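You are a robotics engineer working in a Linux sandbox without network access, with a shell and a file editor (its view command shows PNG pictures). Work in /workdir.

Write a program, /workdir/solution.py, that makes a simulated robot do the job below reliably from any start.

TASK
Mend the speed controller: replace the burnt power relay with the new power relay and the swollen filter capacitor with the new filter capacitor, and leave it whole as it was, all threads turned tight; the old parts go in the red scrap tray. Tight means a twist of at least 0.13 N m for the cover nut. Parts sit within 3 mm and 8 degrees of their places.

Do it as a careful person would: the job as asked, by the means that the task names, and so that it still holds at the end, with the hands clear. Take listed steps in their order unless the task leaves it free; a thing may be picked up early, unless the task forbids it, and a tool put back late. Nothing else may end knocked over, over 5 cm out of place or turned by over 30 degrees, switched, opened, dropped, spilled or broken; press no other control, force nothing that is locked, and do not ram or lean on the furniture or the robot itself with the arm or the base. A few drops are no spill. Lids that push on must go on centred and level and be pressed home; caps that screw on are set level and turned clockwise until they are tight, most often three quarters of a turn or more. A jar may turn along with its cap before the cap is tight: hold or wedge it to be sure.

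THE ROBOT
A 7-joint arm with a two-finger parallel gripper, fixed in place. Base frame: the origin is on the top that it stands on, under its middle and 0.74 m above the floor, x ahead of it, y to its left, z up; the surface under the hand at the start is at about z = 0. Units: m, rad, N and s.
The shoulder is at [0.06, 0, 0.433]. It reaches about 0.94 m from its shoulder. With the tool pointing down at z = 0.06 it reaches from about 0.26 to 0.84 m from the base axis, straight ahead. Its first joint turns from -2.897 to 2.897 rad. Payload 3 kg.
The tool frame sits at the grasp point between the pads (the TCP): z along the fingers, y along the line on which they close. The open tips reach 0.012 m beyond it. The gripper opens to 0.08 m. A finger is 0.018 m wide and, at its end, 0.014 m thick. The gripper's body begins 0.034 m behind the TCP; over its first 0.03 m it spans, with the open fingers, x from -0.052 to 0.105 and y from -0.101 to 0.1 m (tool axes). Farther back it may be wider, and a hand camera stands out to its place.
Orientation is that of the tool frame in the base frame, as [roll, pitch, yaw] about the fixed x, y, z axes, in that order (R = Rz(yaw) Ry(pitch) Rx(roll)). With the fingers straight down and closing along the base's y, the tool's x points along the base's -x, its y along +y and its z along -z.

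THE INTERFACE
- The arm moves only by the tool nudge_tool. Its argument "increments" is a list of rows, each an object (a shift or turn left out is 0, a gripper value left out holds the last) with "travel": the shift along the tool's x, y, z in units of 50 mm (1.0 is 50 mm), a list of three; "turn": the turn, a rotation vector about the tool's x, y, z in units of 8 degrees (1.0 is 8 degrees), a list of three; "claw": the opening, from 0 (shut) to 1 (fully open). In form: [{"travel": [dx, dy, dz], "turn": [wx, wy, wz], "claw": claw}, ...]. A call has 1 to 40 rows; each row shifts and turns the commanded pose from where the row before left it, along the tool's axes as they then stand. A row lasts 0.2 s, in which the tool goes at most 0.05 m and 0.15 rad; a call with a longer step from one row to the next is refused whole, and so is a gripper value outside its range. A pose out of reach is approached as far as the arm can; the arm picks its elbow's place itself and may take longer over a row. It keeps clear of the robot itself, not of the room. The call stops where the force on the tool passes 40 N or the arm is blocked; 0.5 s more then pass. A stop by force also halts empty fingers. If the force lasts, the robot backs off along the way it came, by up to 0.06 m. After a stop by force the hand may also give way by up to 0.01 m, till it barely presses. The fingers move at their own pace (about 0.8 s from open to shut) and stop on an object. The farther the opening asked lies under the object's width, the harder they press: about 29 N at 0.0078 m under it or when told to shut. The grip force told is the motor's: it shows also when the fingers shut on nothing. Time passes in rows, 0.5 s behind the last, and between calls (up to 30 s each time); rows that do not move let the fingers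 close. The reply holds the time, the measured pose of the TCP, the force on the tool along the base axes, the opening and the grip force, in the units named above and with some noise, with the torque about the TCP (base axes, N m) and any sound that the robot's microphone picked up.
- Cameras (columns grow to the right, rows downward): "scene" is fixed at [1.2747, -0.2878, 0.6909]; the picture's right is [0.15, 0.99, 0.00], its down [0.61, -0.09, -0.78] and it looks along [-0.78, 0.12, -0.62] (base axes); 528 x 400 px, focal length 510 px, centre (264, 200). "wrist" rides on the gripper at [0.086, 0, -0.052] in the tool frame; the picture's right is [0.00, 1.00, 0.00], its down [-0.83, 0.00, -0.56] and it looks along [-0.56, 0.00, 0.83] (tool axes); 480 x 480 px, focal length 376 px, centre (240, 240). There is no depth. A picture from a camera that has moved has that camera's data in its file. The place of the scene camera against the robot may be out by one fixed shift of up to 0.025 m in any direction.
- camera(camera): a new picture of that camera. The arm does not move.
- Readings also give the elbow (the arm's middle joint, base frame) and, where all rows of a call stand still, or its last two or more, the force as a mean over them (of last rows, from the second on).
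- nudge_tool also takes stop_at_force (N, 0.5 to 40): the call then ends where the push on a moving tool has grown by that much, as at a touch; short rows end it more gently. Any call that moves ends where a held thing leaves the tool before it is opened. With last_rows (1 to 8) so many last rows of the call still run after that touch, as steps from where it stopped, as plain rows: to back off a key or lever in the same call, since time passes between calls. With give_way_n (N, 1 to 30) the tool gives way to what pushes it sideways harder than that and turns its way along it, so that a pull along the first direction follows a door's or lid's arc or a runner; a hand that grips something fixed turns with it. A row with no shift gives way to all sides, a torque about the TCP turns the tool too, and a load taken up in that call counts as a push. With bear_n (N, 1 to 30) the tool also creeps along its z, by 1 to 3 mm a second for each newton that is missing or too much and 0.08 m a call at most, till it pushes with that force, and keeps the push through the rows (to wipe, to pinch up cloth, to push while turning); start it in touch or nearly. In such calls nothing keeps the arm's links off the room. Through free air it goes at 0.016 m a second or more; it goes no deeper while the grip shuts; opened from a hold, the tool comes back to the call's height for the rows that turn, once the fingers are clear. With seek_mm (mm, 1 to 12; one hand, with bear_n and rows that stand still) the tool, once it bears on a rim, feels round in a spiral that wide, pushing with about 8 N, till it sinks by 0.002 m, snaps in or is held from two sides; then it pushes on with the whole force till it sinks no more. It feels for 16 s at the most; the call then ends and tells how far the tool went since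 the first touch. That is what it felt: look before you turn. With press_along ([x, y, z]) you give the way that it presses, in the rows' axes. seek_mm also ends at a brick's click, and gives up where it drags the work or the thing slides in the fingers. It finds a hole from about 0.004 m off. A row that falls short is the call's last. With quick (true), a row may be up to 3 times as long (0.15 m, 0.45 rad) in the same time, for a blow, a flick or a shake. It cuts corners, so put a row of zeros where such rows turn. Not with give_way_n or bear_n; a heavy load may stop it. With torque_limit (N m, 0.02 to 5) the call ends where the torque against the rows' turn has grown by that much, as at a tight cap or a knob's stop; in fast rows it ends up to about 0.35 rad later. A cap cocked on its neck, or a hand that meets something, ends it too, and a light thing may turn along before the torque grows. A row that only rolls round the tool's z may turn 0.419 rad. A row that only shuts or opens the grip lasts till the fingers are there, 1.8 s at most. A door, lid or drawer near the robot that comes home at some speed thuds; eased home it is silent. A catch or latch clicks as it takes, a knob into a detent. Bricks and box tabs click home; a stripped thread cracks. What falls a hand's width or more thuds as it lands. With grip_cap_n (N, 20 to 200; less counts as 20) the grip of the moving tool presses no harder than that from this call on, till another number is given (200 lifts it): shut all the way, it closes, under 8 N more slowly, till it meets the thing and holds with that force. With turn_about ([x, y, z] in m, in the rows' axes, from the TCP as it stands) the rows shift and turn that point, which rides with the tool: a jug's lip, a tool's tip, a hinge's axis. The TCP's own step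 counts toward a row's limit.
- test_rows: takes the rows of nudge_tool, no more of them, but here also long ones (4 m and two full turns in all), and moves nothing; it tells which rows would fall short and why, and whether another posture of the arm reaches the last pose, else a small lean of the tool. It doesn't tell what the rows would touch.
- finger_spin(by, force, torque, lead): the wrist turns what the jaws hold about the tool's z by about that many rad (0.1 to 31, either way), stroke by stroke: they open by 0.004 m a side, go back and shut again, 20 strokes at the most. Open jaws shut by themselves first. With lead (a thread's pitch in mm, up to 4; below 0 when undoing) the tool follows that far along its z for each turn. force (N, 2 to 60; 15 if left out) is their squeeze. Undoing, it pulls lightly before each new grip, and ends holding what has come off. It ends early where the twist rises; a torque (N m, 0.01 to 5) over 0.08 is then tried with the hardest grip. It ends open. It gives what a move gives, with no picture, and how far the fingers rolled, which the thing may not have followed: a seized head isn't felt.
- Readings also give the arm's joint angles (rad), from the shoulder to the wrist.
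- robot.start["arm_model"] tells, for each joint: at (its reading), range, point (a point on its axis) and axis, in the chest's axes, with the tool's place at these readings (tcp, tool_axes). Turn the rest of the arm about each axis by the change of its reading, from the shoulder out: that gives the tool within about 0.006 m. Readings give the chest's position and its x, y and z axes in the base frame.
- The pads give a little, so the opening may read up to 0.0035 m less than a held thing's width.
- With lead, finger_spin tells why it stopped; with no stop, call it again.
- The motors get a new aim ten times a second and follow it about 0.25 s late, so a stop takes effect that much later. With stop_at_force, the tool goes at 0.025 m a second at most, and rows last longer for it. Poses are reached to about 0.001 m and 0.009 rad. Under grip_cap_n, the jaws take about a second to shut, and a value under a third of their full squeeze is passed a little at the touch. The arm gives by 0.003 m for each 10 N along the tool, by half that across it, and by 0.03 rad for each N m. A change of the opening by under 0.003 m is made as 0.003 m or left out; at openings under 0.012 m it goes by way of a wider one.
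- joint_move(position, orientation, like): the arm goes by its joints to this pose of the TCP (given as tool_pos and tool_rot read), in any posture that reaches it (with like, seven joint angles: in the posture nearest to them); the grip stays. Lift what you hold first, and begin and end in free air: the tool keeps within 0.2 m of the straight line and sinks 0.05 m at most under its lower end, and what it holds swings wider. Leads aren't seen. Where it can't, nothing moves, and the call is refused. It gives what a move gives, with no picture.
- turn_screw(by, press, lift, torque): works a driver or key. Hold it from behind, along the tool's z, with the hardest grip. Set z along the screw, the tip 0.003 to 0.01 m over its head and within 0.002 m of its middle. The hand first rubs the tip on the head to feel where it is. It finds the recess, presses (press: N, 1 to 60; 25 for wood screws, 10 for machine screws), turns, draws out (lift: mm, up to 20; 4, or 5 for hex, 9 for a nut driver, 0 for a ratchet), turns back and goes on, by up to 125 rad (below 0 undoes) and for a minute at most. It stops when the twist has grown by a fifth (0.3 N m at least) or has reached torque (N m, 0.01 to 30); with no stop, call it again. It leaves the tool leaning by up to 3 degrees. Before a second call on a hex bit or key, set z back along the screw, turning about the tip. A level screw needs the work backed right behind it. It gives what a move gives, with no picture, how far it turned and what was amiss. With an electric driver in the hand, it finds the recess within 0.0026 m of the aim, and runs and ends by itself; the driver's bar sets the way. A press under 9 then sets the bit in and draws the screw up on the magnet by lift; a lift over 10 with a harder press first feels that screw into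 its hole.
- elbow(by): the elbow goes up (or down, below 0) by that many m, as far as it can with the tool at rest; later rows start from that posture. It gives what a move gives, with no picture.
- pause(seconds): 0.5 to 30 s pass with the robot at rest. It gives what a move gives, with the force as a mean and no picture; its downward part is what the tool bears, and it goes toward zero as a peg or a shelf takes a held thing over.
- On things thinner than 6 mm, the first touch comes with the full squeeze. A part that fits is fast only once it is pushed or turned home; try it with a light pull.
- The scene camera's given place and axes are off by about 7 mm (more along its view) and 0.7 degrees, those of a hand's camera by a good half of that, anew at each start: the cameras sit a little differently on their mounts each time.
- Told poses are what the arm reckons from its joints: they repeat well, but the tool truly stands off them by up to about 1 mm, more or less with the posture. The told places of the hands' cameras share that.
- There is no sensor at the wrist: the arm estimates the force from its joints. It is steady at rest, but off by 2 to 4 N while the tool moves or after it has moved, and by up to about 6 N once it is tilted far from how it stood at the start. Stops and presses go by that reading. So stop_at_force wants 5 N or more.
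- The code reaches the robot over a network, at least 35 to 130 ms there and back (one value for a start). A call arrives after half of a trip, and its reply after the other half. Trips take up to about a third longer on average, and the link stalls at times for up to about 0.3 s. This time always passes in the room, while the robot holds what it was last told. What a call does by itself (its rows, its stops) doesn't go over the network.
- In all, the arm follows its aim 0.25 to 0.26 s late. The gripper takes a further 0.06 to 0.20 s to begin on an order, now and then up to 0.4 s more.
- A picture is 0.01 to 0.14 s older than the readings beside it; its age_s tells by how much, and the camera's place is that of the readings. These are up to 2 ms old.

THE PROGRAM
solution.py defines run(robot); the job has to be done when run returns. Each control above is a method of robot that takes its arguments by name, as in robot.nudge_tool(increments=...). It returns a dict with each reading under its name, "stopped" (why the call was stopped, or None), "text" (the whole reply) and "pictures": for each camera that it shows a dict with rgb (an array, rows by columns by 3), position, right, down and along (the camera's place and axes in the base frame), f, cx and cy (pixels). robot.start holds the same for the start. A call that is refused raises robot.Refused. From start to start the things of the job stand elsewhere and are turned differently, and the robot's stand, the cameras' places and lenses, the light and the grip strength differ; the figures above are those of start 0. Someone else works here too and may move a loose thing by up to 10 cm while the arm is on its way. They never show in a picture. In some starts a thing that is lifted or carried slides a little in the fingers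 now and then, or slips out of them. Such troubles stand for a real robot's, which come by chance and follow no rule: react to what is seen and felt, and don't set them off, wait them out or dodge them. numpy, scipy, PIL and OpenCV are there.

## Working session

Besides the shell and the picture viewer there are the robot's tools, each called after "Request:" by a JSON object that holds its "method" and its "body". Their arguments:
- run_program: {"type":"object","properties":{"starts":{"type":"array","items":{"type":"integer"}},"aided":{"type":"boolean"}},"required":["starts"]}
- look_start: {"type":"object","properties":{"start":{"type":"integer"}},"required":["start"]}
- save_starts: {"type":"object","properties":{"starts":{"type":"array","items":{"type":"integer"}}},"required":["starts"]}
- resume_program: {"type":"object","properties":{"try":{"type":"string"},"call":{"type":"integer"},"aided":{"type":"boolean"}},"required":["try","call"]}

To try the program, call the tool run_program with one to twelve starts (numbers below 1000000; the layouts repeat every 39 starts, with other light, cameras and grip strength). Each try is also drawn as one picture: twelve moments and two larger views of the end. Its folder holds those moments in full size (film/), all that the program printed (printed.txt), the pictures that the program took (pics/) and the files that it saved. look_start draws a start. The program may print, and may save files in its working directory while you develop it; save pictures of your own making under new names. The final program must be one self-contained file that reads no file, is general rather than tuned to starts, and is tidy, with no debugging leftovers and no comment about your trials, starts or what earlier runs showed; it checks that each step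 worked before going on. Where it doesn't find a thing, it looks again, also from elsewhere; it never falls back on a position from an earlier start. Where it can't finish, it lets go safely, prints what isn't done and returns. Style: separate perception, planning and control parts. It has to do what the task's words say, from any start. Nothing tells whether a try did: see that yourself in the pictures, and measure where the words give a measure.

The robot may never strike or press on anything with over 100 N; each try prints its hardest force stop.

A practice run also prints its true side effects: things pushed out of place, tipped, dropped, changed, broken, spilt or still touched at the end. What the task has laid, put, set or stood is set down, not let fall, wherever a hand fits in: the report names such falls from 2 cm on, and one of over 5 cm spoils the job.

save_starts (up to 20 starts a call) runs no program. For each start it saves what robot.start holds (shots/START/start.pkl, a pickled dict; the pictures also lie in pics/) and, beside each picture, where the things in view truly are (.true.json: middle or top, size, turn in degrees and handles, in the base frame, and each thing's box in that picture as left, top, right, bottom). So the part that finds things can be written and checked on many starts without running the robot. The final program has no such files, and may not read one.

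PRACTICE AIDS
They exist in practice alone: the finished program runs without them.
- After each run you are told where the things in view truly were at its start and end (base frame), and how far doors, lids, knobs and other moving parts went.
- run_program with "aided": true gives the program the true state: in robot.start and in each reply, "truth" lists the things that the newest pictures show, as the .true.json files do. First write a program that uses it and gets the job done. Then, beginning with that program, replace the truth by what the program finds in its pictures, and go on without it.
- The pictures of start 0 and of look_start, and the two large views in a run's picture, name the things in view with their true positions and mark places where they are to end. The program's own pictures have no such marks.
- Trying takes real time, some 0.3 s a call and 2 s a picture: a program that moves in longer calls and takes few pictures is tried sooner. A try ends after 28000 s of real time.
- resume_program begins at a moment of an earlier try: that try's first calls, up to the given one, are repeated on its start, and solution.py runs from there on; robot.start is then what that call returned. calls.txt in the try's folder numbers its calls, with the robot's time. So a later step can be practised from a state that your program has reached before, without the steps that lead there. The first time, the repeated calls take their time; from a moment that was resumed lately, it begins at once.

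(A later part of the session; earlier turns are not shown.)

```bash
cd /workdir && cat src/22_find.py
```

```text
def bench_chart(bench, step):
    return Chart(bench, (-0.46, 0.5), (-0.25, 0.3), step)


def map_table(views, bench):
    """A chart of the bench, where the green table lies bare on it, and the leaflet's pose or None."""
    chart = bench_chart(bench, 0.003)
    shares, told = chart.lay_out(views, "green", 0.0)
    bare, seen = shares.max(axis=0), told.max(axis=0)
    along, across = np.meshgrid(np.linspace(-0.18, 0.18, 60), np.linspace(-0.012, 0.012, 8))
    strip = np.dstack([along, across, 0 * along])
    best, leaflet = 0.3, None
    for y, yaw in itertools.product(np.arange(0.12, 0.27, 0.003), np.arange(-20, 21) * DEG):
        foot = bench @ level((0, y, 0), yaw)
        points = carry(foot, strip)
        green, known = chart.read(bare, points), chart.read(seen, points).min(axis=0) > 0.9
        contrast = (green[:4].mean(axis=0) - green[4:].mean(axis=0)) @ known / max(known.sum(), 25)
        if contrast > best:
            best, leaflet = contrast, foot @ frame(rotation=turn(-LEAFLET_LEAN * X))
    return chart, bare, leaflet


def measure(thing, study, start, world):
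    """Fit a loose thing, flat on its floor unless the pictures say otherwise."""
    free = study.fit(start, ANY_WAY, (0.007, 0.004, 0.002, 0.001))
    flat = thing.kind.resting(free, world.floor_of(free, thing))
    distance, angle = gap(free, flat)
    if distance > 0.003 or angle > 6 * DEG:
        return free
    flat = study.fit(flat, ON_THE_LEVEL, (0.002, 0.001))
    return free if study.matched(free) > study.matched(flat) + 0.2 else flat


def study_of(thing, point, views, world):
    seeing = [view for view in views if (np.abs(view.project(point) - view.centre) < view.centre + 20).all()]
    return Study(seeing, thing.kind, point, world.obstacles(but=[thing]))


def landing(eye, point, thing, world):
    """Where on the line of sight through a point the middle of a small thing would lie on its floor."""
    for height in np.arange(0.1, 0, -0.002):
        spot = eye + (point - eye) * (height - eye[2]) / (point[2] - eye[2])
        if abs(height - world.floor_under(spot, thing) - thing.kind.half[2]) < 0.002:
            break
    return spot


def guesses_for(thing, views, world, near):
    """For each place where a small thing may be, the poses in which it may lie there."""
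    kind, blocks = thing.kind, world.obstacles(but=[thing])
    if near is None:
        chart, height = bench_chart(world.bench, 0.003), 0.025
    else:
        chart, height = Chart(level((*near[:2], 0)), (-0.05, 0.05), (-0.05, 0.05), 0.002), near[2]
    peaks = [(score, view, pose[:3, 3]) for view in views
             for score, pose in chart.search([view], spot_pattern(kind), height, 0.03, blocks=blocks, count=4)]
    spots = []
    for score, view, point in sorted(peaks, key=lambda peak: -peak[0]):
        spot = landing(view.eye, point, thing, world)
        if score > 0.1 and all(np.linalg.norm(spot - other) > 0.012 for other in spots):
            spots.append(spot)
    return [[kind.resting(frame(spot, rest), floor) for rest in kind.rests()]
            for spot in spots[:5] for floor in world.floors_near(spot, thing)]


def small_sightings(thing, views, world, near):
    """Fits of a small thing, each with its study."""
    for starts in guesses_for(thing, views, world, near):
        study = study_of(thing, starts[0][:3, 3], views, world)
        rough = [study.fit(start, ON_THE_LEVEL, (0.008, 0.004)) for start in starts]
        for start in sorted(rough, key=lambda pose: -study.likeness(pose)[0])[:6]:
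            yield study, measure(thing, study, start, world)


def large_sightings(thing, views, world):
    """The best fits of the cover or the tray, each with its study. The cover may lean on something."""
    kind = thing.kind
    peaks = bench_chart(world.bench, 0.004).search(
        views, cover_pattern if kind is COVER else tray_pattern, JIG_TOP + 2 * kind.half[2], 0.12, HALF_TURN,
        world.obstacles(but=[thing]), count=2)
    guesses = [kind.resting(pose, world.floor_under(pose[:3, 3], thing)) for score, pose in peaks if score > 0.3]
    for guess in guesses + ([] if thing.pose is None else [thing.pose]):
        study = study_of(thing, guess[:3, 3], views, world)
        poses = [measure(thing, study, guess, world)]
        if kind is COVER and guess is not thing.pose and study.matched(poses[0]) < 0.8:
            leans = np.vstack([(0, 0), circle(0.25, 4), circle(0.55, 8)])
            for lean, yaw in itertools.product(leans, (0, -0.3, 0.3)):
                start = nudged(guess, np.r_[0, 0, 0.025, lean, yaw])
                poses.append(measure(thing, study, study.fit(start, TUMBLED, (0.03, 0.03, 0.02, 0.015, 0.01)), world))
        best = max(poses, key=study.matched)
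        if study.matched(best) > 0.5:
            yield study, best


def look_for(thing, views, world, near=None):
    """The pose of a loose thing in these views, or None; with `near`, a small one only round that point.

    Of poses that look alike, those count for less in which it does not touch its floor.
    """
    if not views:
        return None
    best, found = -np.inf, None
    large = thing.kind in (COVER, TRAY)
    for study, pose in large_sightings(thing, views, world) if large else small_sightings(thing, views, world, near):
        likeness, showing = study.likeness(pose)
        floating = abs(pose[2, 3] - thing.kind.extent(pose) - world.floor_of(pose, thing))
        worth = likeness + 0.3 * study.matched(pose) - 0.15 * ramp(floating, 0.002, 0.005)
        if likeness > 0.5 and showing > 0.4 and worth > best:
            best, found = worth, pose
    return found


def has_gone(thing, views, world):
    """Whether the views show the thing's place, but not the thing in it."""
    study = study_of(thing, thing.place, views, world)
    pose = study.fit(thing.pose, ON_THE_LEVEL, (0.005, 0.003))
    likeness, showing = study.likeness(pose)
    missing = likeness < 0.38 and study.matched(pose) < 0.5
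    return showing > 0.5 and (missing or gap(pose, thing.pose)[0] > 0.008)


def measure_in_jaws(view, kind, before, down):
    """How a held thing lies now, and how well that matches; all in the tool frame.

    It may have slid some way, down or out along the fingers.
    """
    study = Study([view], kind, before[:3, 3])
    centred = shifted(before, -before[1, 3] * Y)
    slides = [0 * Z] + [way * length for way in (Z, unit(down * [1, 0, 1])) for length in (0.004, 0.008, 0.012)]
    poses = [study.fit(shifted(centred, slide), IN_THE_JAWS, (0.003, 0.002, 0.001, 0.0006)) for slide in slides]
    matches = [study.matched(pose) - 10 * gap(pose, centred)[0] for pose in poses]
    best = poses[np.argmax(matches)]
    return best, study.matched(best)


def top_face(view, thing, half_x, half_y):
    """The colours on the middle of the thing's top, in rows along its x, and where they lie."""
    x, y = np.meshgrid(np.linspace(-half_x, half_x, 50), np.linspace(-half_y, half_y, 32))
    points = carry(thing.pose, np.dstack([x, y, np.full_like(x, thing.kind.half[2])]))
    return sample(view.rgb, view.project(points)), x, y


def is_worn(part, views):
    """Whether an upright part has the scorched or the brown top of an old one."""
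    signs = []
    for view in views:
        if part.kind is RELAY:
            brightness = top_face(view, part, 0.011, 0.007)[0].sum(axis=2)
            signs.append((brightness < 0.65 * np.percentile(brightness, 90)).mean())
        else:
            red, _, blue = top_face(view, part, 0.005, 0.005)[0].mean(axis=(0, 1))
            signs.append((red - blue) / (red + 1))
    return np.median(signs) > 0.25


def lettering_side(relay, views):
    """Above 0 if the long line of the relay's lettering lies on its +y half, else below."""
    balance = 0.0
    for view in views:
        colours, x, y = top_face(view, relay, 0.011, 0.007)
        brightness = colours.sum(axis=2)
        ink = np.maximum(0, 0.9 - brightness / np.percentile(brightness, 70))
        balance += (ink * np.sign(y) * (np.abs(x) > 0.005)).mean()
    return balance
```

```bash
cd /workdir && cat src/30_kin.py src/32_plan.py
```

```text
# ------------------------------------------------------------------------------------------------
# Planning
# ------------------------------------------------------------------------------------------------

class Kinematics:
    """The arm's joints, for many postures at once."""

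    LIMIT_MARGIN = 0.08
    STRAIGHTEST_ELBOW = 0.72

    def __init__(self, start):
        model = start["arm_model"]
        chest = frame(start["chest position"], np.array(start["chest axes"]).T)
        self.rest = np.array(model["at"])
        self.low, self.high = np.array(model["range"]).T + np.array([[1], [-1]]) * self.LIMIT_MARGIN
        self.low[3] = self.STRAIGHTEST_ELBOW
        self.points = carry(chest, model["point"])
        self.axes = unit(np.array(model["axis"]) @ chest[:3, :3].T)
        self.tool = chest @ frame(model["tcp"], turn(turn_vector(np.array(model["tool_axes"]).T)))
        self.cross = np.array([np.cross(np.eye(3), axis) for axis in self.axes])

    def forward(self, postures):
        """The tool poses, and a point on each joint's axis and its direction."""
        count = len(postures)
        change = (postures - self.rest)[:, :, None, None]
        turns = np.eye(3) + np.sin(change) * self.cross + (1 - np.cos(change)) * (self.cross @ self.cross)
        rotation, offset = np.tile(np.eye(3), (count, 1, 1)), np.zeros((count, 3))
        points, axes = np.zeros((2, count, 7, 3))
        for joint in range(7):
            points[:, joint] = rotation @ self.points[joint] + offset
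            axes[:, joint] = rotation @ self.axes[joint]
            rotation = rotation @ turns[:, joint]
            offset = points[:, joint] - rotation @ self.points[joint]
        poses = np.tile(np.eye(4), (count, 1, 1))
        poses[:, :3, :3] = rotation @ self.tool[:3, :3]
        poses[:, :3, 3] = rotation @ self.tool[:3, 3] + offset
        return poses, points, axes

    def solve(self, poses, seed=None):
        """Postures with the elbow up for these tool poses, and whether each one gets there."""
        poses = np.asarray(poses)
        postures = self._guess(poses) if seed is None else np.broadcast_to(seed, (len(poses), 7))
        for sweep in range(36):
            postures = np.clip(postures, self.low, self.high)
            reached, points, axes = self.forward(postures)
            twist = Rotation.from_matrix(poses[:, :3, :3] @ reached[:, :3, :3].transpose(0, 2, 1))
            error = np.hstack([poses[:, :3, 3] - reached[:, :3, 3], 0.3 * twist.as_rotvec()])
            lever = np.cross(axes, reached[:, None, :3, 3] - points)
            transposed = np.concatenate([lever, 0.3 * axes], axis=2)
            jacobian = transposed.transpose(0, 2, 1)
            wish = np.maximum(0, self.low + 0.25 - postures) - np.maximum(0, postures - self.high + 0.25)
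            wish[:, 3] = 0
            wish[:, 2] -= 0.4 * postures[:, 2]
            wish *= sweep < 26
            left = error[:, :, None] - jacobian @ wish[:, :, None]
            step = wish + (transposed @ np.linalg.solve(jacobian @ transposed + 1e-4 * np.eye(6), left))[..., 0]
            postures = postures + step / np.maximum(1, np.abs(step).max(axis=1, keepdims=True) / 0.4)
        postures = np.clip(postures, self.low, self.high)
        return postures, (np.linalg.norm(error, axis=1) < 4e-4) & (np.abs(postures[:, 2]) < 0.8)

    def _guess(self, poses):
        bearing = np.arctan2(poses[:, 1, 3], poses[:, 0, 3] - self.points[0, 0])
        heading = np.arctan2(-poses[:, 0, 1], poses[:, 1, 1])
        middle = (self.low[6] + self.high[6]) / 2
        postures = np.tile([0, 0.7, 0, 1.8, 0, 0.7, 0], (len(poses), 1))
        postures[:, 0] = bearing
        postures[:, 6] = (bearing - heading - middle + np.pi) % (2 * np.pi) - np.pi + middle
        return postures

    def strain(self, postures):
        """How awkward the postures are: 0 well inside all limits, about 1 at one or with the wrist straight."""
        room = np.c_[np.minimum(postures - self.low, self.high - postures), np.abs(postures[:, 5])]
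        return (np.maximum(0, 1 - room / 0.35) ** 2).sum(axis=1) + 0.3 * np.abs(postures[:, 2])


def skin(near, far, spacing):
    """Points on the walls and ends of a prism between two four-cornered faces."""
    near, far = np.array(near, float), np.array(far, float)
    counts = [2 + int(np.linalg.norm(edge) / spacing) for edge in
              (near[1] - near[0], near[3] - near[0], far[0] - near[0])]
    a, b, c = (part.reshape(-1, 1) for part in np.meshgrid(*(np.linspace(0, 1, n) for n in counts)))
    ends = [(1 - b) * ((1 - a) * face[0] + a * face[1]) + b * ((1 - a) * face[3] + a * face[2])
            for face in (near, far)]
    return ((1 - c) * ends[0] + c * ends[1])[((a % 1 == 0) | (b % 1 == 0) | (c % 1 == 0))[:, 0]]


def slab(z, x_range, y_range):
    (x0, x1), (y0, y1) = x_range, y_range
    return [(x0, y0, z), (x1, y0, z), (x1, y1, z), (x0, y1, z)]


CAMERA_CORNERS = [(0.094, -0.049), (0.106, -0.067), (0.087, -0.081), (0.074, -0.062)]
HAND_BODY = np.vstack([
    skin(slab(-0.034, (-0.02, 0.02), (-0.1, 0.1)), slab(-0.06, (-0.025, 0.025), (-0.101, 0.101)), 0.009),
    skin(slab(-0.075, (-0.028, 0.028), (-0.1, 0.1)), slab(-0.105, (-0.032, 0.032), (-0.1, 0.1)), 0.02),
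    skin(slab(-0.044, (-0.052, -0.029), (-0.016, 0.016)), slab(-0.08, (-0.052, -0.029), (-0.016, 0.016)), 0.01),
    skin([(x, -0.013, z) for x, z in CAMERA_CORNERS], [(x, 0.013, z) for x, z in CAMERA_CORNERS], 0.009),
    skin(slab(-0.07, (0.07, 0.08), (-0.008, 0.008)), slab(-0.095, (0.03, 0.04), (-0.008, 0.008)), 0.012),
    skin(slab(-0.12, (-0.04, 0.04), (-0.09, 0.04)), slab(-0.17, (-0.04, 0.04), (-0.09, 0.04)), 0.025),
])


def finger_points(opening):
    """Points on both fingers in the tool frame."""
    inner = opening / 2
    finger = skin(slab(0.012, (-0.009, 0.009), (inner, inner + 0.014)),
                  slab(-0.034, (-0.011, 0.011), (inner, inner + 0.026)), 0.008)
    return np.vstack([finger, finger * [1, -1, 1]])


def nearest(points, blocks, sight=0.03):
    """For each set of points, the least distance to any block, up to the range of sight."""
    least = np.full(points.shape[:-1], sight)
    for block in blocks:
        low = points[..., 2] < block.top + sight
        least[low] = np.minimum(least[low], block.distance(points[low]))
    return least.min(axis=-1)


def carry_each(poses, points):
    return points @ poses[:, :3, :3].transpose(0, 2, 1) + poses[:, None, :3, 3]


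class Planner:
    """Chooses poses of the hand that the arm reaches and that keep clear of all things."""

    def __init__(self, kinematics, world):
        self.kinematics, self.world = kinematics, world

    def arm_room(self, postures, blocks):
        """The clearance of the wrist and the forearm, taken as a chain of balls."""
        poses, joints, axes = self.kinematics.forward(postures)
        flange = poses[:, :3, 3] - 0.21 * poses[:, :3, 2]
        balls = [(flange, 0.065), (flange - 0.045 * poses[:, :3, 2], 0.055), (joints[:, 4], 0.075)]
        balls += [(joints[:, 4] + side * axes[:, 5], 0.064) for side in (-0.04, 0.06)]
        balls += [(joints[:, 4] + share * (joints[:, 3] - joints[:, 4]), 0.11) for share in (0.2, 0.45)]
        return np.min([nearest(middle[:, None], blocks, radius + 0.03) - radius for middle, radius in balls], axis=0)

    def room(self, poses, postures, opening, but=()):
        """The clearance of the hand and the arm in each pose.

        The finger tips may come close to the ground; they only have to stay above it.
        """
        ground, blocks = self.world.ground(), self.world.obstacles(but)
        fingers = carry_each(poses, finger_points(opening))
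        return np.min([nearest(carry_each(poses, HAND_BODY), ground + blocks),
                       nearest(fingers, blocks) + 0.002,
                       np.where(nearest(fingers, ground) > 0.001, 0.03, -1),
                       self.arm_room(postures, ground + blocks)], axis=0)

    def rate(self, poses, opening, but=(), least=0.004, hover=0.0):
        """A cost for each pose, endless where the hand cannot be, and the postures."""
        poses = np.asarray(poses)
        postures, good = self.kinematics.solve(poses)
        if hover and good.any():
            above = poses[good]
            above[:, 2, 3] += hover
            good[good] = self.kinematics.solve(above, postures[good])[1]
        cost = np.full(len(poses), np.inf)
        if good.any():
            room = self.room(poses[good], postures[good], opening, but)
            tight = np.maximum(0, 1 - (room - least) / 0.016) ** 2
            cost[good] = np.where(room >= least, 2 * tight + self.kinematics.strain(postures[good]), np.inf)
        return cost, postures

    def viewpoint(self, target, distance, posture, mount, tilts, unlike=(), along=(0, 0, -1)):
        """A pose of the hand from which its camera sees the target well, or None.

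        The target shows a little above the middle of the picture. Directions of view near
        `along` are preferred, and those near the ones in `unlike` are avoided.
        """
        sight = unit(mount[:3, 2] - 0.1 * mount[:3, 1])
        poses, costs = [], []
        for heading, tilt, reach in itertools.product(np.arange(0, 360, 20), tilts, (1, 1.25, 1.6)):
            axes = hand_axes(heading * DEG, tilt * DEG)
            way = axes @ sight
            poses.append(frame(target - reach * distance * way - axes @ mount[:3, 3], axes))
            alike = sum(max(0, 1 - np.arccos(min(1, way @ other)) / (40 * DEG)) for other in unlike)
            costs.append(3 * (reach - 1) + 8 * alike + 3 * (1 - way @ along))
        poses = np.array(poses)
        cost, postures = self.rate(poses, 0.08, least=0.02)
        cost += costs + 0.4 * np.abs(postures - posture).max(axis=1)
        around = target + 0.012 * np.array([X, -X, Y, -Y])
        blocks = [block for block in self.world.obstacles() if block.distance(target) > 0.012]
        for index in np.nonzero(np.isfinite(cost))[0]:
            eye = carry(poses[index], mount[:3, 3])
            cost[index] += 5 * np.any([block.hides(eye, around) for block in blocks], axis=0).mean()
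        return poses[np.argmin(cost)] if np.isfinite(cost.min()) else None

    def views_from_above(self, height, x=0.0):
        """Upright poses over the controller that differ by quarter turns of the last joint alone."""
        place = carry(self.world.bench, (x, 0, height))
        bearing = np.arctan2(place[1], place[0] - self.kinematics.points[1, 0])
        poses = [frame(place, hand_axes(bearing - roll)) for roll in (-3.1, -1.55, 0, 1.55)]
        return [pose for pose, cost in zip(poses, self.rate(poses, 0.08)[0]) if np.isfinite(cost)]

    def sweep(self, start, end):
        """The postures through which the joints run from start to end."""
        return np.linspace(start, end, 6 + int(np.abs(end - start).max() / 0.05))

    def sweep_room(self, start, end, opening):
        """The clearance of the hand and its load all along a run of the joints; a deep dip counts as a tight spot."""
        postures = self.sweep(start, end)
        poses = self.kinematics.forward(postures)[0]
        dip = poses[[0, -1], 2, 3].min() - poses[:, 2, 3]
        room = np.minimum(self.room(poses, postures, opening), np.maximum(0.004, 0.052 - dip))
        load = self.world.held()
        if load:
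            x, y, z = load.kind.half
            points = carry(load.in_hand, skin(slab(-z, (-x, x), (-y, y)), slab(z, (-x, x), (-y, y)), 0.01))
            room = np.minimum(room, nearest(carry_each(poses, points), self.world.ground() + self.world.obstacles()))
        return room

    def hazard(self, thing, places):
        """How much harm the thing might do or come to if it fell at these places: 0 on free ground, 1 for much.

        It could go over the table's edge, the cover could scatter small parts, and a red nut is lost in the red tray.
        """
        world = self.world
        verges = places[:, None] + np.c_[np.vstack([circle(0.045, 12), circle(0.085, 12)]), np.zeros(24)]
        brink = (world.ground_height(verges) == 0) & (world.chart.read(world.bare_table, verges) < 0.5)
        hazard = 4 * brink.mean(axis=1)
        for other in world.loose():
            if other is not thing and other.pose is not None:
                scatters = thing.kind is COVER and not world.in_tray(other.pose)
                harm = 2.5 if scatters else 1.0 if thing.kind is NUT and other.kind is TRAY else 0.2
                distance = nearest((places * [1, 1, 0] + other.place[2] * Z)[:, None], other.blocks(), 0.12)
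                hazard += harm * ramp(distance - thing.kind.half[:2].mean(), 0.03, -0.005)
        return hazard

    def peril(self, postures):
        """The load's hazard, summed along the way through these postures. Length, height and halts add to it."""
        load = self.world.held()
        run = np.vstack([self.sweep(start, end) for start, end in zip(postures, postures[1:])])
        places = (self.kinematics.forward(run)[0] @ load.in_hand)[:, :3, 3]
        lengths = np.linalg.norm(np.diff(places, axis=0), axis=1)
        return (lengths * places[1:, 2] / 0.08) @ (0.1 + self.hazard(load, places[1:])) + 0.004 * len(postures)

    def chains(self, start, end):
        """Ways between two stations, each a pose and a posture: straight, then by ever higher ones."""
        yield [start, end]
        lower = min(start[0][2, 3], end[0][2, 3])
        halfway = (start[1] + end[1]) / 2
        middle = self.kinematics.forward(halfway[None])[0][0]
        upright = frame(middle[:3, 3], least_turn(middle[:3, 2], -Z) @ middle[:3, :3])
        raised = [[], [], []]
        for height in lower + np.array([0.025, 0.05, 0.075, 0.1, 0.14, 0.19, 0.25, 0.32]):
            poses = [shifted(pose, (height - pose[2, 3]) * Z) for pose in (start[0], upright, end[0])]
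            postures, good = self.kinematics.solve(poses, [start[1], halfway, end[1]])
            good &= height > np.array([start[0][2, 3], 0, end[0][2, 3]]) + 0.005
            raised = [[(poses[index], postures[index])] if good[index] else raised[index] for index in range(3)]
            yield [start, *raised[0], *raised[2], end]
            if height > lower + 0.06:
                yield [start, *raised[0], *raised[1], *raised[2], end]

    def detours(self, start, end):
        """Ways between two stations by a third one that lies to either side of the straight line."""
        way, halfway = (end[0] - start[0])[:3, 3], (start[1] + end[1]) / 2
        if np.linalg.norm(way[:2]) < 0.1:
            return []
        middle = frame(start[0][:3, 3] + way / 2, self.kinematics.forward(halfway[None])[0][0, :3, :3])
        poses = [shifted(middle, aside * unit(np.cross(way, Z)) + lift * Z)
                 for aside in np.arange(-3, 4) * 0.035 for lift in (0, 0.02, 0.04)]
        postures, good = self.kinematics.solve(poses, halfway)
        return [[start, (poses[index], postures[index]), end] for index in np.nonzero(good)[0]]

    def route(self, posture, goal, opening):
        """The stations by which the joints take the hand to the goal: low, and with a load the least perilous."""
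        (arrival,), (good,) = self.kinematics.solve([goal])
        if not good:
            raise Setback("a pose is out of reach")
        start, end = (self.kinematics.forward(posture[None])[0][0], posture), (goal, arrival)
        chains = self.chains(start, end)
        if self.world.held():
            chains = sorted([*chains, *self.detours(start, end)],
                            key=lambda chain: self.peril([station[1] for station in chain]))
        best, chosen = -np.inf, None
        for chain in chains:
            rooms = [self.sweep_room(a[1], b[1], opening) for a, b in zip(chain, chain[1:])]
            wanted = np.full(len(rooms), 0.012)
            wanted[0] = min(wanted[0], rooms[0][0] - 0.002)
            wanted[-1] = min(wanted[-1], rooms[-1][-1] - 0.002)
            least = np.array([room.min() for room in rooms])
            if (least >= wanted).all():
                return chain[1:]
            if (least >= np.minimum(wanted, 0.003)).all() and (least - wanted).min() > best:
                best, chosen = (least - wanted).min(), chain[1:]
        if chosen is None:
            raise Setback("there is no free way for the arm")
        return chosen
```

```bash
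cd /workdir && cat src/34_grasp.py
```

```text
PAD = 0.0065  # how far beyond the TCP the used part of the pads has its middle
HOVER = 0.06
GRIP_PLAYS, RELEASE_PLAY = (0.016, 0.01), 0.008
SMALL_TILTS, ALL_TILTS = (0, -8, 8, -16, -24), (0, -6, 6, -12, 12, -18, 18, -24, 24, -32, 32, 40, 48)
QUARTER_TURN_TILTS = (-36, -30, -24, 44, 50, 56)


def tip_drop(axes, up=Z):
    """How far the finger tips reach below the middle of the pads."""
    return (0.012 - PAD) * abs(up @ axes[:, 2]) + 0.009 * abs(up @ axes[:, 0])


def hand_on(point, axes):
    """The tool pose with the middle of the pads at that point."""
    return frame(point - PAD * axes[:, 2], axes)


def closing_ways(kind, pose):
    """The directions near the level along which the jaws can close on a thing, with its width."""
    axes = pose[:3, :3].T
    if kind is COVER:
        ways = [(axes[1], 2 * FAN_HALF)]
    elif not kind.is_round:
        ways = list(zip(axes, 2 * kind.half))
    elif abs(pose[2, 2]) > 0.7:
        ways = [(turn(step * 20 * DEG * axes[2]) @ axes[0], 2 * kind.half[0]) for step in range(9)]
    else:
        ways = [(unit(np.cross(axes[2], Z)), 2 * kind.half[0]), (axes[2], 2 * kind.half[2])]
    return [(sign * way, width) for way, width in ways for sign in (1, -1) if abs(way[2]) < 0.72]


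class Grasp:
    """A way to hold a thing, and its own direction that is to point up when it is let go.

    The jaws may stand askew to its faces; they then need a span that is more than its width.
    """

    def __init__(self, in_hand, width, up, cost=0.0, askew=0.0, span=None):
        self.in_hand, self.width, self.up, self.cost = in_hand, width, up, cost
        self.askew, self.span = askew, span or width
        self.opening = None

    def tool(self, pose):
        """The tool pose for a pose of the thing."""
        return pose @ inverse(self.in_hand)


def grasps_on(kind, pose, tilts, quarter_turn=False, awkward=False):
    """Grasps on a thing at that pose: to carry it as it lies, or to turn its top a quarter turn upward.

    Awkward ones, for tight spots, may be askew, higher up and to one side.
    """
    up = pose[:3, :3] @ kind.up(pose)
    askews = (0, 14, -14, 28, -28) if awkward and not (kind.is_round and abs(pose[2, 2]) > 0.7) else (0,)
    raises, sides = ((0, 0.004, 0.008), (0, 0.005, -0.005)) if awkward else ((0,), (0,))
    grasps, lean_cost = [], 0 if quarter_turn else 1 / 3 if kind is COVER else 1 / 12
    for (closing, width), tilt in itertools.product(closing_ways(kind, pose), tilts):
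        down = unit(closing * (up @ closing) - up)
        axes = np.c_[np.cross(closing, down), closing, down] @ turn(tilt * DEG * Y)
        ups = [up]
        if quarter_turn:
            ups.append(unit(down * (axes[:, 2] @ down) - axes[:, 2]))
            if (ups[1] - up) @ pose[:3, 2] < 0.5:
                continue
        point = pose[:3, 3].copy()
        for way in ups:
            half = kind.extent(pose, way)
            wanted = half + FAN_HEIGHT / 2 if kind is COVER else 0.0 if quarter_turn else half - 0.011
            point += max(wanted, tip_drop(axes, way) + 0.0022 - half) * way
        for askew, extra, side in itertools.product(askews, raises, sides):
            if extra == 0 or (point - pose[:3, 3]) @ up + extra - tip_drop(axes, up) < kind.extent(pose, up) - 0.009:
                cost = lean_cost * abs(tilt) + abs(askew) / 12 + extra / 0.004 + abs(side) / 0.003
                tool = hand_on(point + extra * up + side * np.cross(closing, up), turn(askew * DEG * Z) @ axes)
                span = 2 * kind.extent(pose, tool[:3, 1]) if askew else width
                grasps.append(Grasp(inverse(tool) @ pose, width, ups[-1] @ pose[:3, :3], cost, askew * DEG, span))
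    return grasps


class Strokes:
    """How the hand turns a nut: to and fro about the upright between two headings, at one tilt."""

    def __init__(self, tilt, low, high):
        self.tilt, self.low, self.high = tilt, low, high
        self.span = high - low

    def pose(self, nut_place, heading):
        axes = hand_axes(heading, self.tilt)
        return hand_on(nut_place + (tip_drop(axes) - 0.0042) * Z, axes)

    def arc(self, pose, nut_place, angle):
        """The poses by which the hand turns from a pose about the nut's axis; above 0 undoes."""
        count = 1 + int(abs(angle) / (0.12 if self.tilt else 0.3))
        return [level(nut_place, part) @ frame(-nut_place) @ pose for part in np.linspace(0, angle, count + 1)[1:]]


class TaskPlanner(Planner):
    """Chooses how to take a thing and where to put it.

    A goal is a pose of the thing together with a cost.
    """

    def __init__(self, kinematics, world):
        super().__init__(kinematics, world)
        self.failed_grips = []

    def misgiving(self, tool):
        """A cost for gripping in a pose much like one that has failed; after two failures it is ruled out."""
        gaps = [gap(tool, other) for other in self.failed_grips]
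        return (0, 4, np.inf)[min(2, sum(distance < 0.012 and angle < 0.25 for distance, angle in gaps))]

    def shuts_freely(self, thing, grasp):
        """Whether nothing else stands between the open fingers and the thing."""
        way = (grasp.width / 2 + 0.001, grasp.opening / 2)
        points = skin(slab(0.012, (-0.009, 0.009), way), slab(-0.012, (-0.009, 0.009), way), 0.003)
        points = carry(grasp.tool(thing.pose), np.vstack([points, points * [1, -1, 1]]))
        return nearest(points, self.world.obstacles([thing])) > 0

    def rank(self, thing, grasps):
        """The grasps that the hand can make, cheapest first; each is given its opening and its whole cost."""
        ranked = []
        for span in {round(grasp.span, 3) for grasp in grasps}:
            group = [grasp for grasp in grasps if round(grasp.span, 3) == span]
            tools = [grasp.tool(thing.pose) for grasp in group]
            costs = np.array([self.rate(tools, span + play, [thing], 0.003, HOVER)[0] + 0.6 * index
                              for index, play in enumerate(GRIP_PLAYS)])
            for grasp, tool, options in zip(group, tools, costs.T):
                grasp.opening = span + GRIP_PLAYS[np.argmin(options)]
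                grasp.cost += options.min() + self.misgiving(tool)
            ranked += [grasp for grasp in group if np.isfinite(grasp.cost) and self.shuts_freely(thing, grasp)]
        return sorted(ranked, key=lambda grasp: grasp.cost)

    def goal_costs(self, thing, grasp, goals):
        """The whole cost of each goal for a grasp, endless where the grasp cannot bring the thing.

        Finger tips that stand out a little below the thing may touch down before it.
        """
        if not goals:
            return np.array([np.inf])
        poses, extras = zip(*goals)
        opening = grasp.span + RELEASE_PLAY
        tools = np.array([grasp.tool(pose) for pose in poses])
        floors = np.array([pose[2, 3] - thing.kind.extent(pose) for pose in poses])
        short = np.clip(floors + 0.0015 - carry_each(tools, finger_points(opening))[..., 2].min(axis=1), 0, 0.007)
        tools[:, 2, 3] += short
        return self.rate(tools, opening, [thing], 0.002, HOVER)[0] + extras + short / 0.002

    def least_cost(self, thing, grasp, goals):
        return self.goal_costs(thing, grasp, goals).min()

    def goal_from(self, posture, load, grasp, goals, height):
        """The best goal for the load, counting how far the way to that height over it has to climb."""
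        costs = self.goal_costs(load, grasp, goals)
        height_now = self.kinematics.forward(posture[None])[0][0, 2, 3]
        best, chosen = np.inf, None
        for index in np.argsort(costs)[:20]:
            if costs[index] >= best:
                break
            above = shifted(grasp.tool(goals[index][0]), height * Z)
            try:
                top = max(pose[2, 3] for pose, _ in self.route(posture, above, grasp.span))
            except Setback:
                continue
            cost = costs[index] + 20 * max(0.0, top - max(above[2, 3], 0.1, height_now))
            if cost < best:
                best, chosen = cost, goals[index][0]
        if chosen is None:
            raise Setback(f"the hand gets to no place for the {load.name}")
        return chosen

    def choose(self, thing, grasps, goals_for):
        """The grasp with which the thing is best taken and brought to a goal, or None."""
        best, chosen = np.inf, None
        for tried, grasp in enumerate(self.rank(thing, grasps)):
            if grasp.cost >= best or (chosen and tried >= 6):
                break
            cost = grasp.cost + self.least_cost(thing, grasp, goals_for(grasp))
            if cost < best:
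                best, chosen = cost, grasp
        return chosen

    def lies_clear(self, thing):
        """Whether a thing lies apart from all others."""
        x, y, z = thing.kind.half
        points = carry(thing.pose, skin(slab(-z, (-x, x), (-y, y)), slab(z, (-x, x), (-y, y)), 0.01))
        return nearest(points, self.world.obstacles([thing])) > 0.008

    def footing(self, outlines):
        """For sets of points round a footprint, the height of the floor; NaN unless it is flat and bare."""
        floor = self.world.ground_height(outlines)
        bare = (self.world.chart.read(self.world.bare_table, outlines) > 0.5).mean(axis=1) > 0.9
        return np.where((floor > 0).all(axis=1) | ((floor == 0).all(axis=1) & bare), floor[:, 0], np.nan)

    def crowding(self, thing, footprints, wanted):
        """A cost for how near other things stand to each footprint.

        The wanted distances are those to low things, to tall things and to the parts still to be fetched.
        """
        world = self.world
        blocks = world.obstacles([thing])
        awaited = [block for part in (world.new_relay, world.new_capacitor)
                   if part in world.loose() and part is not thing and part.pose is not None for block in part.blocks()]
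        cost = 0
        for group, distance in zip((blocks, [block for block in blocks if block.top > 0.045], awaited), wanted):
            room = nearest(footprints + 0.015 * Z, group, distance)
            cost += np.where(room > 0.012, 3 * (1 - room / distance) ** 2, np.inf)
        return cost

    def bench_places(self, thing, step):
        """Places on a grid over the bench, with a cost for the way there, its hazards and an awkward reach."""
        places = bench_chart(self.world.bench, step).points.reshape(-1, 3)
        reach = np.hypot(places[:, 0] - self.kinematics.points[1, 0], places[:, 1])
        places, reach = places[reach < 0.86], reach[reach < 0.86]
        hazards = [self.hazard(thing, way) for way in np.linspace(thing.place, places, 10)]
        way = np.linalg.norm(places - thing.place, axis=1) * (3 + 10 * np.mean(hazards, axis=0))
        return places, way + 3 * hazards[-1] + 15 * np.maximum(0, np.abs(reach - 0.54) - 0.14)

    def spots(self, thing, count=8):
        """Free places for a small thing, well apart from each other, each with a cost.

        Room is left for the cover while it is still to come off.
        """
        world = self.world
        places, cost = self.bench_places(thing, 0.01)
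        footprints, outlines = (places[:, None] + np.c_[circle(radius, 12), np.zeros(12)] for radius in (0.018, 0.025))
        floor = self.footing(outlines)
        cost += np.where(np.isnan(floor), np.inf, floor == 0) + self.crowding(thing, footprints, (0.05, 0.1, 0.1))
        if world.cover.fitted and world.old_relay.fitted:
            berth, way = self.cover_berth()
            cost += 6 * (nearest(footprints + 0.015 * Z, berth) < 0.025)
            cost += 3 * (nearest(footprints + 0.015 * Z, way) < 0)
        spots = []
        while len(spots) < count and np.isfinite(cost.min()):
            best = np.argmin(cost)
            spots.append((places[best] + floor[best] * Z, cost[best]))
            cost[np.linalg.norm(places - places[best], axis=1) < 0.05] = np.inf
        return spots

    def tray_spots(self, thing):
        """Free places on the floor of the tray, each with a cost."""
        tray = self.world.tray
        others = self.world.obstacles(but=[thing, tray])
        spots = []
        for x, y in itertools.product((-0.03, 0.03, 0), (0, -0.014, 0.014)):
            place = carry(tray.pose, (x, y, TRAY_WALL - TRAY.half[2]))
            room = nearest((place + 0.01 * Z)[None], others, 0.04)
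            if room > 0.023:
                spots.append((place, 50 * (0.04 - room) + 30 * abs(y) + (x == 0)))
        return spots

    def cover_goals(self, cover):
        """Free places where the cover stands flat on the jig or on the table."""
        places, way = self.bench_places(cover, 0.01)
        x, y = np.meshgrid(np.linspace(-1, 1, 19), np.linspace(-1, 1, 13))
        grid = np.c_[x.ravel(), y.ravel(), np.zeros(x.size)]
        goals = []
        for yaw in yaw_of(self.world.bench) + np.array([0, 90, 20, 70, -20, -70]) * DEG:
            outline, footprint = (carry(level((0, 0, 0), yaw), grid * (COVER.half + margin)) for margin in (0.007, 0))
            floor = self.footing(places[:, None] + outline)
            flat = np.nonzero(~np.isnan(floor))[0]
            cost = way[flat] + self.crowding(cover, places[flat, None] + footprint, (0.03, 0.04, 0.12))
            for rank in range(0, min(np.isfinite(cost).sum(), 120), 6):
                best = np.argsort(cost)[rank]
                middle = places[flat[best]] + (floor[flat[best]] + COVER_HALF_HEIGHT) * Z
                goals += [(level(middle, yaw + flip), cost[best]) for flip in (0, np.pi)]
        return goals

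    def cover_berth(self):
        """Blocks for the room that the cover would take if it were set aside now, and for the ground on its way."""
        cover = self.world.cover
        goals = self.cover_goals(cover)
        grasp = self.choose(cover, grasps_on(COVER, cover.pose, SMALL_TILTS), lambda grasp: goals)
        if grasp is None:
            return [], []
        goal = goals[np.argmin(self.goal_costs(cover, grasp, goals))][0]
        way = goal[:3, 3] - cover.place
        lane = level(cover.place * [1, 1, 0], np.arctan2(way[1], way[0]))
        return [Block(goal, -COVER.half, COVER.half)], [Block(lane, (0, -0.07, 0), (np.linalg.norm(way), 0.07, 0.05))]

    @staticmethod
    def goals_on(spots, kind, grasp, headings=12):
        """Goals on the spots, with the grasp's direction up, or not quite if the hand would lean far."""
        back = -grasp.in_hand[2, :3]
        lean = np.arccos(np.clip(back @ grasp.up, -1, 1))
        goals = []
        for short in (0, 7 * DEG, 13 * DEG) if lean > 30 * DEG else (0,):
            up = turn(short * unit(np.cross(grasp.up, back) + 1e-12)) @ grasp.up
            tipped = frame(rotation=least_turn(up, Z) if up[2] > -0.9 else least_turn(-up, Z) @ turn(np.pi * X))
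            for (place, cost), yaw in itertools.product(spots, np.arange(headings) * 2 * np.pi / headings):
                goals.append((level(place + kind.extent(tipped) * Z, yaw) @ tipped, cost + short / (9 * DEG)))
        return goals

    def serving(self, thing, grasps, goals_for):
        """Those grasps with which the thing could be brought to a goal, best first."""
        costs = [grasp.cost + self.least_cost(thing, grasp, goals_for(grasp)) for grasp in grasps]
        return [grasps[index] for index in np.argsort(costs) if np.isfinite(costs[index])]

    def staging_goals(self, thing, grasps):
        """Goals at which the thing, the way up it is, would lie well for one of these grasps."""
        if thing.kind is COVER:
            goals = self.cover_goals(thing)
        else:
            flat = thing.kind.resting(frame(rotation=thing.pose[:3, :3]), 0.0)
            goals = [(level(place, yaw) @ flat, cost) for place, cost in self.spots(thing, 10)
                     for yaw in np.arange(0, 360, 24) * DEG]
        if not goals or not grasps:
            return []
        following = np.min([self.rate([grasp.tool(pose) for pose, _ in goals], grasp.width + 0.03, [thing], 0.003)[0]
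                            for grasp in grasps[:4]], axis=0)
        return [(pose, cost + min(more, 20)) for (pose, cost), more in zip(goals, following)]

    def strokes(self, nut, place):
        """The strokes, as upright and as long as may be, that turn a nut at that place."""
        step = 0.1
        bearing = np.arctan2(place[1], place[0] - self.kinematics.points[1, 0])
        headings = bearing + np.arange(-22, 23) * step
        best, chosen = -np.inf, None
        for tilt in np.array([0, -8, -14, -20, -26]) * DEG:
            poses = [Strokes(tilt, 0, 0).pose(place, heading) for heading in headings]
            cost, postures = self.rate(poses, 0.034, [nut, self.world.cover], 0.001, HOVER)
            good = np.isfinite(cost) & (postures[:, 3] > self.kinematics.low[3] + 0.05)
            good[1:] &= np.abs(np.diff(postures[:, 6])) < 1
            for first, last in itertools.combinations(range(len(headings)), 2):
                if 10 <= last - first <= 36 and good[first:last + 1].all():
                    lopsided = abs(headings[first] + headings[last] - 2 * bearing)
                    worth = (last - first) * step + 6 * tilt - 0.001 * lopsided
                    if worth > best:
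                        best, chosen = worth, Strokes(tilt, headings[first], headings[last])
        if chosen is None:
            raise Setback(f"the hand cannot turn the {nut.name}")
        return chosen

    def side_view(self, hover, point, opening):
        """A second pose from which to see a point: the first turned about it, or else raised."""
        turned = [level(point, angle) @ frame(-point) @ hover for angle in (1.5, -1.5, 0.9, -0.9)]
        poses = turned + [shifted(hover, 0.05 * Z)]
        cost, postures = self.rate(poses + [hover], opening, least=0.01)
        cost = cost[:-1] + [0, 0, 1, 1, 4] + 9 * (np.abs(postures[:-1] - postures[-1]).max(axis=1) > 2)
        return poses[np.argmin(cost)] if np.isfinite(cost.min()) else hover
```

```bash
cd /workdir && cat src/40_arm.py src/42_scout.py
```

```text
# ------------------------------------------------------------------------------------------------
# Control
# ------------------------------------------------------------------------------------------------

class Arm:
    """Sends the moves, and keeps the latest readings and the commanded pose (the aim)."""

    FULL_OPENING = 0.08
    GIVE = 0.03  # rad for each N m

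    def __init__(self, robot):
        self.robot = robot
        self.sounds = ""
        self.note(robot.start)
        self.aim = self.pose

    def note(self, reply):
        self.pose = frame(reply["tool_pos"], Rotation.from_euler("xyz", reply["tool_rot"]).as_matrix())
        self.posture = np.array(reply["joint angles"])
        self.opening = reply["opening"]
        self.sounds += str(reply.get("heard", ""))
        self.stopped = reply["stopped"]

    def call(self, control, **arguments):
        try:
            self.note(getattr(self.robot, control)(**arguments))
        except self.robot.Refused as refusal:
            raise Setback(f"a move was refused ({refusal})")

    def follow(self, path, claw=None, rest=0, **options):
        """Set the jaws, run through the poses and rest for some rows; tell whether nothing stopped the hand."""
        poses = [self.aim, *path]
        steps = [inverse(start) @ end for start, end in zip(poses, poses[1:])]
        rows = [{"travel": (step[:3, 3] / 0.05).round(7).tolist(),
                 "turn": (turn_vector(step[:3, :3]) / (8 * DEG)).round(7).tolist()} for step in steps] + [{}] * rest
        if claw is not None:
            rows.insert(0, {"claw": min(1.0, claw / self.FULL_OPENING)})
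        for first in range(0, len(rows), 40):
            self.call("nudge_tool", increments=rows[first:first + 40], **options)
            if self.stopped:
                way = unit(poses[-1][:3, 3] - poses[0][:3, 3] + 1e-12)
                on_line = shifted(poses[-1], way * (way @ (self.pose[:3, 3] - poses[-1][:3, 3])))
                self.aim = on_line if "line" in self.stopped else self.pose
                return False
        self.aim = poses[-1]
        return True

    @staticmethod
    def line(start, goal, speed):
        """The poses, one for each row, on the straight way to a goal."""
        distance, angle = gap(start, goal)
        count = 1 + int(max(distance / (0.2 * speed), angle / 0.12))
        whole = np.r_[goal[:3, 3] - start[:3, 3], turn_vector(goal[:3, :3] @ start[:3, :3].T)]
        return [nudged(start, share * whole) for share in np.linspace(0, 1, count + 1)[1:]]

    def glide(self, goal, speed=0.1, **options):
        return self.follow(self.line(self.aim, goal, speed), **options)

    def trust_readings(self, share):
        """In free air, put part of what the hand is off its aim down to the reckoning of the aim."""
        off = np.r_[self.pose[:3, 3] - self.aim[:3, 3], turn_vector(self.pose[:3, :3] @ self.aim[:3, :3].T)]
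        self.aim = nudged(self.aim, share * off)

    def swing(self, path, posture):
        """Go to the path's end by the joints, or along it by rows if that is refused; tell whether it got there."""
        goal = path[-1]
        try:
            self.call("joint_move", position=goal[:3, 3].tolist(), like=posture.tolist(),
                      orientation=Rotation.from_matrix(goal[:3, :3]).as_euler("xyz").tolist())
            self.aim = goal
        except Setback:
            self.follow([pose for start, end in zip([self.aim] + path, path) for pose in self.line(start, end, 0.15)])
        distance, angle = gap(self.pose, goal)
        if self.stopped or distance > 0.01 or angle > 0.1:
            self.aim = self.pose
            return False
        return True

    def claw(self, opening, **options):
        self.follow([], claw=opening, **options)

    def rest(self, rows=1):
        self.follow([], rest=rows)

    def picture(self, camera):
        return self.robot.camera(camera=camera)["pictures"][camera]


class Hand:
    """Moves the hand among the things, and knows whether it still holds its load."""

    def __init__(self, arm, planner, world):
        self.arm, self.planner, self.world = arm, planner, world
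        self.grasp = None

    def check_load(self):
        load = self.world.held()
        if load and self.arm.opening < self.grasp.width - 0.007:
            load.pose, load.has_fallen = self.arm.pose @ load.in_hand, True
            load.lose()
            raise Setback(f"the {load.name} slipped out of the fingers")

    def check_move(self, arrived):
        if not arrived and self.world.held():
            self.arm.rest(2)
        self.check_load()
        if not arrived:
            raise Setback("the hand did not get through")

    def travel(self, goal):
        """Go round or over all that is in the way."""
        for pose, posture in self.planner.route(self.arm.posture, goal, self.arm.opening):
            path = self.planner.kinematics.forward(self.planner.sweep(self.arm.posture, posture))[0]
            self.check_move(self.arm.swing([*path[2:-2:2], pose], posture))

    def move(self, goal, speed=0.1, **options):
        """Go straight through free air."""
        self.check_move(self.arm.glide(goal, speed, **options))

    def rise(self, height=HOVER, speed=0.06):
        self.move(shifted(self.arm.aim, height * Z), speed)

    def steady(self, goal):
        """Come to rest in free air, as exactly at the goal as the joints' friction allows."""
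        self.move(goal, 0.05, rest=2)
        for _ in range(3):
            if np.linalg.norm((self.arm.pose - goal)[:2, 3]) < 0.0004:
                break
            self.arm.trust_readings(0.5)
            self.move(goal, rest=2)

    def lower(self, goal, beyond=0.0, force=6):
        """Feel the way down to the goal, and up to so far beyond it; give the height that is left."""
        for target, speed in ((shifted(goal, 0.006 * Z), 0.025), (shifted(goal, -beyond * Z), 0.008)):
            stops = []
            while self.arm.aim[2, 3] > target[2, 3] and not self.arm.glide(target, speed, stop_at_force=force):
                self.check_load()
                stops.append(self.arm.pose[2, 3] - goal[2, 3])
                if stops[-1] < 0.0015 or (len(stops) > 1 and stops[-2] - stops[-1] < 0.001):
                    return stops[-1]
        self.check_load()
        return self.arm.pose[2, 3] - goal[2, 3]

    def grip(self, thing, grasp):
        """Shut the jaws on a thing; standing askew, they may turn it straight or hold it by its edges."""
        self.arm.claw(0.0, rest=1)
        held = self.arm.opening + 0.001
        if not grasp.width - 0.003 < held < grasp.span + 0.002:
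            raise Setback(f"the jaws missed the {thing.name}")
        turned = grasp.askew * (held < (grasp.width + grasp.span) / 2)
        self.hold(thing, grasp, inverse(self.arm.pose) @ nudged(thing.pose, np.r_[0, 0, 0, turned * Z]))

    def hold(self, thing, grasp, in_hand):
        self.grasp, thing.fitted = grasp, False
        thing.in_hand = grasp.in_hand = in_hand

    def release(self):
        load = self.world.held()
        load.pose, load.in_hand, load.has_fallen = self.arm.pose @ load.in_hand, None, False
        self.arm.claw(self.arm.opening + 0.001 + RELEASE_PLAY, rest=1)


class Scout:
    """Takes the cameras to where they see what is needed, and keeps the world up to date."""

    SWEEP = (0.28, 0.04, -0.15)

    def __init__(self, hand, start):
        self.hand, self.arm, self.planner, self.world = hand, hand.arm, hand.planner, hand.world
        self.cast, self.correction = colour_cast([start["pictures"]["wrist"]]), np.eye(4)
        self.told_mount = inverse(self.arm.pose) @ View(start["pictures"]["wrist"], self.cast).told

    @property
    def mount(self):
        return self.told_mount @ self.correction

    def snap(self):
        """A picture of the hand camera, blind where the fingers and their load show."""
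        self.arm.rest()
        self.hand.check_load()
        view = View(self.arm.picture("wrist"), self.cast, self.correction)
        for finger in np.split(finger_points(self.arm.opening), 2):
            view.shade(view.blind, carry(self.arm.pose, finger))
        load, cover = self.world.held(), self.world.cover
        if load:
            view.shade(view.blind, Block(self.arm.pose @ load.in_hand, -load.kind.half, load.kind.half).edge_points())
        if cover.pose is not None:
            view.shade(view.on_cover, Block(cover.pose, -COVER.half - 0.004, COVER.half + 0.004).edge_points())
        return view

    def look_from(self, poses):
        views = []
        for pose in poses:
            self.hand.travel(pose)
            views.append(self.snap())
        return views

    def look_at(self, target, distance, tilts, **wishes):
        """A list with a view of the target, or an empty one if the camera gets to no place for it."""
        pose = self.planner.viewpoint(target, distance, self.arm.posture, self.mount, tilts, **wishes)
        if pose is not None and self.arm.opening < 0.07 and not self.world.held():
            self.arm.claw(self.arm.FULL_OPENING)
        return self.look_from([] if pose is None else [pose])

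    def overview(self, y=-0.03, distance=0.4, tilts=(17, 26, 34), **wishes):
        sweep = sorted(self.SWEEP, reverse=carry(inverse(self.world.bench), self.arm.pose[:3, 3])[0] > 0.06)
        return [view for x in sweep
                for view in self.look_at(carry(self.world.bench, (x, y, 0.01)), distance, tilts, **wishes)]

    def sight_controller(self):
        """The bench frame, roughly: from the scene camera, or else from the hand camera's look round."""
        picture = self.arm.picture("scene")
        yield from find_controller([View(picture, colour_cast([picture]))])
        for bearing in (0, -0.6, 0.6, -1.1, 1.1):
            self.world.bench = None
            target = carry(level((0, 0, 0), bearing), (0.66, 0, 0.05))
            yield from find_controller(self.look_at(target, 0.5, (0, 17, 34)))

    def find_bench(self):
        """Find the closed controller, calibrate the hand camera on it and map the bench."""
        world = self.world
        self.correction = np.eye(4)
        self.hand.rise(max(0.0, 0.36 - self.arm.pose[2, 3]), 0.15)
        for rough in self.sight_controller():
            world.assume_closed(rough)
            overview = self.overview()
            cast = colour_cast([{"rgb": view.rgb * self.cast} for view in overview])
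            for view in overview:
                view.rgb *= np.float32(self.cast / cast)
            self.cast = cast
            benches = [bench for view in overview[1::-1] for bench in find_controller([view])]
            if benches:
                break
        else:
            raise Setback("the controller is nowhere to be seen")
        world.assume_closed(benches[0])
        world.leaflet = map_table(overview, world.bench)[2]
        views = self.look_from(self.planner.views_from_above(0.17) + self.planner.views_from_above(0.21, 0.06)[-1:])
        correction, bench, matched = calibrate(views, world.bench)
        if matched < 0.7:
            raise Setback("the controller does not look as it should")
        self.correction = correction
        for view in overview:
            view.pose = view.told @ correction
        world.assume_closed(bench)
        world.chart, world.bare_table, world.leaflet = map_table(overview, bench)
        self.take_stock(overview)

    def follow_tray(self, views):
        """If the tray has been moved, look for it and take along what lay in it."""
        world, tray = self.world, self.world.tray
        if tray.pose is None or world.may_be_covered(tray) or not has_gone(tray, views, world):
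            return
        moved = look_for(tray, views, world)
        for thing in world.loose():
            if moved is not None and thing is not tray and world.in_tray(thing.pose):
                ways = [moved @ level((0, 0, 0), yaw) @ inverse(tray.pose) for yaw in (0, np.pi)]
                thing.pose = max(ways, key=np.trace) @ thing.pose
        tray.pose = moved

    def update(self, things, views):
        """Strike off those of the things that have left their places, and search for all that are lost."""
        for thing in things:
            if thing.pose is not None and not self.world.may_be_covered(thing) and has_gone(thing, views, self.world):
                thing.lose()
        for thing in things:
            if thing.pose is None:
                thing.find(look_for(thing, views, self.world))

    def take_stock(self, views):
        """Bring the loose things up to date, first those that may hide or hold others."""
        loose = self.world.loose()
        self.update([thing for thing in loose if thing.kind is COVER], views)
        self.follow_tray(views)
        self.update([thing for thing in loose if thing.kind is not COVER], views)

    def survey(self):
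        """Look over the bench, and again from other sides as long as something is missing."""
        self.world.felt = []
        ahead, left = self.world.bench[:3, 0], self.world.bench[:3, 1]
        sides = [dict(), dict(y=0.03, distance=0.3, tilts=(0, 17), along=left),
                 dict(y=-0.12, distance=0.3, tilts=(0, 17), along=-ahead), dict(tilts=(-10, 0), along=ahead)]
        for side in sides:
            self.take_stock(self.overview(**side))
            if all(thing.pose is not None for thing in self.world.loose()):
                return

    def require(self, thing):
        if thing.pose is None:
            self.survey()
        if thing.pose is None:
            raise Setback(f"the {thing.name} is nowhere to be seen")

    def inspect(self, thing):
        """Measure a loose thing from close by, from above and from both ends; give the views."""
        self.require(thing)
        distance = 0.3 if thing.kind in (COVER, TRAY) else 0.19
        views = self.look_at(thing.place, distance, (17, 34))
        for sign in (1, -1):
            thing.find(look_for(thing, views, self.world, thing.place))
            axis = thing.pose[:3, 2] if abs(thing.pose[2, 2]) < 0.7 else self.world.bench[:3, 0]
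            ways = [unit(thing.place - view.eye) for view in views]
            axis = axis * np.sign(axis @ thing.place if sign > 0 or not ways else -axis @ ways[-1])
            views += self.look_at(thing.place, distance, (-15, 0), unlike=ways, along=axis)
        seen = look_for(thing, views, self.world, thing.place)
        thing.find(seen)
        if seen is None or has_gone(thing, views[-1:], self.world):
            thing.lose()
            raise Setback(f"the {thing.name} is not where it was")
        if thing.kind is NUT and self.world.on_stud(thing):
            thing.fitted = True
            raise Setback(f"the {thing.name} sits on a stud and may have caught on its thread")
        return views

    def recheck(self, thing):
        """From where the hand hovers, make sure of a thing's place and correct it, if its colour can show."""
        study = Study([self.snap()], thing.kind, thing.place, self.world.obstacles(but=[thing]))
        if not study.likeness(thing.pose)[1]:
            return
        pose = study.fit(thing.pose, ON_THE_LEVEL)
        distance, angle = gap(pose, thing.pose)
        alike = study.matched(pose) > 0.45 or (thing.kind is not COVER and study.likeness(pose)[0] > 0.7)
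        if not alike or distance > 0.008 or angle > 0.25:
            if not thing.fitted:
                thing.lose()
            raise Setback(f"the {thing.name} is not where it was")
        thing.pose = pose

    def measure_load(self):
        """Measure how the held thing lies in the fingers; tell how well the picture matches."""
        load = self.world.held()
        view = self.snap()
        view.pose, view.blind = self.mount, 0 * view.blind
        if load.kind is COVER:
            for finger in np.split(finger_points(self.arm.opening), 2):
                view.shade(view.blind, finger)
        in_hand, matched = measure_in_jaws(view, load.kind, load.in_hand, -self.arm.pose[2, :3])
        self.hand.hold(load, self.hand.grasp, in_hand)
        return matched

    def measure_fixture(self, kind, pose, hovers, but=()):
        """The pose of something upright on the controller, as seen from poses close to those of the work."""
        blocks = [block for block in self.world.obstacles(but) if block.top > pose[2, 3] + 0.001]
        study = Study(self.look_from(hovers), kind, pose[:3, 3], blocks)
        found = study.fit(pose, UPRIGHT, (0.005, 0.003, 0.0015, 0.0008))
        return found if study.matched(found) > 0.45 else None
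```

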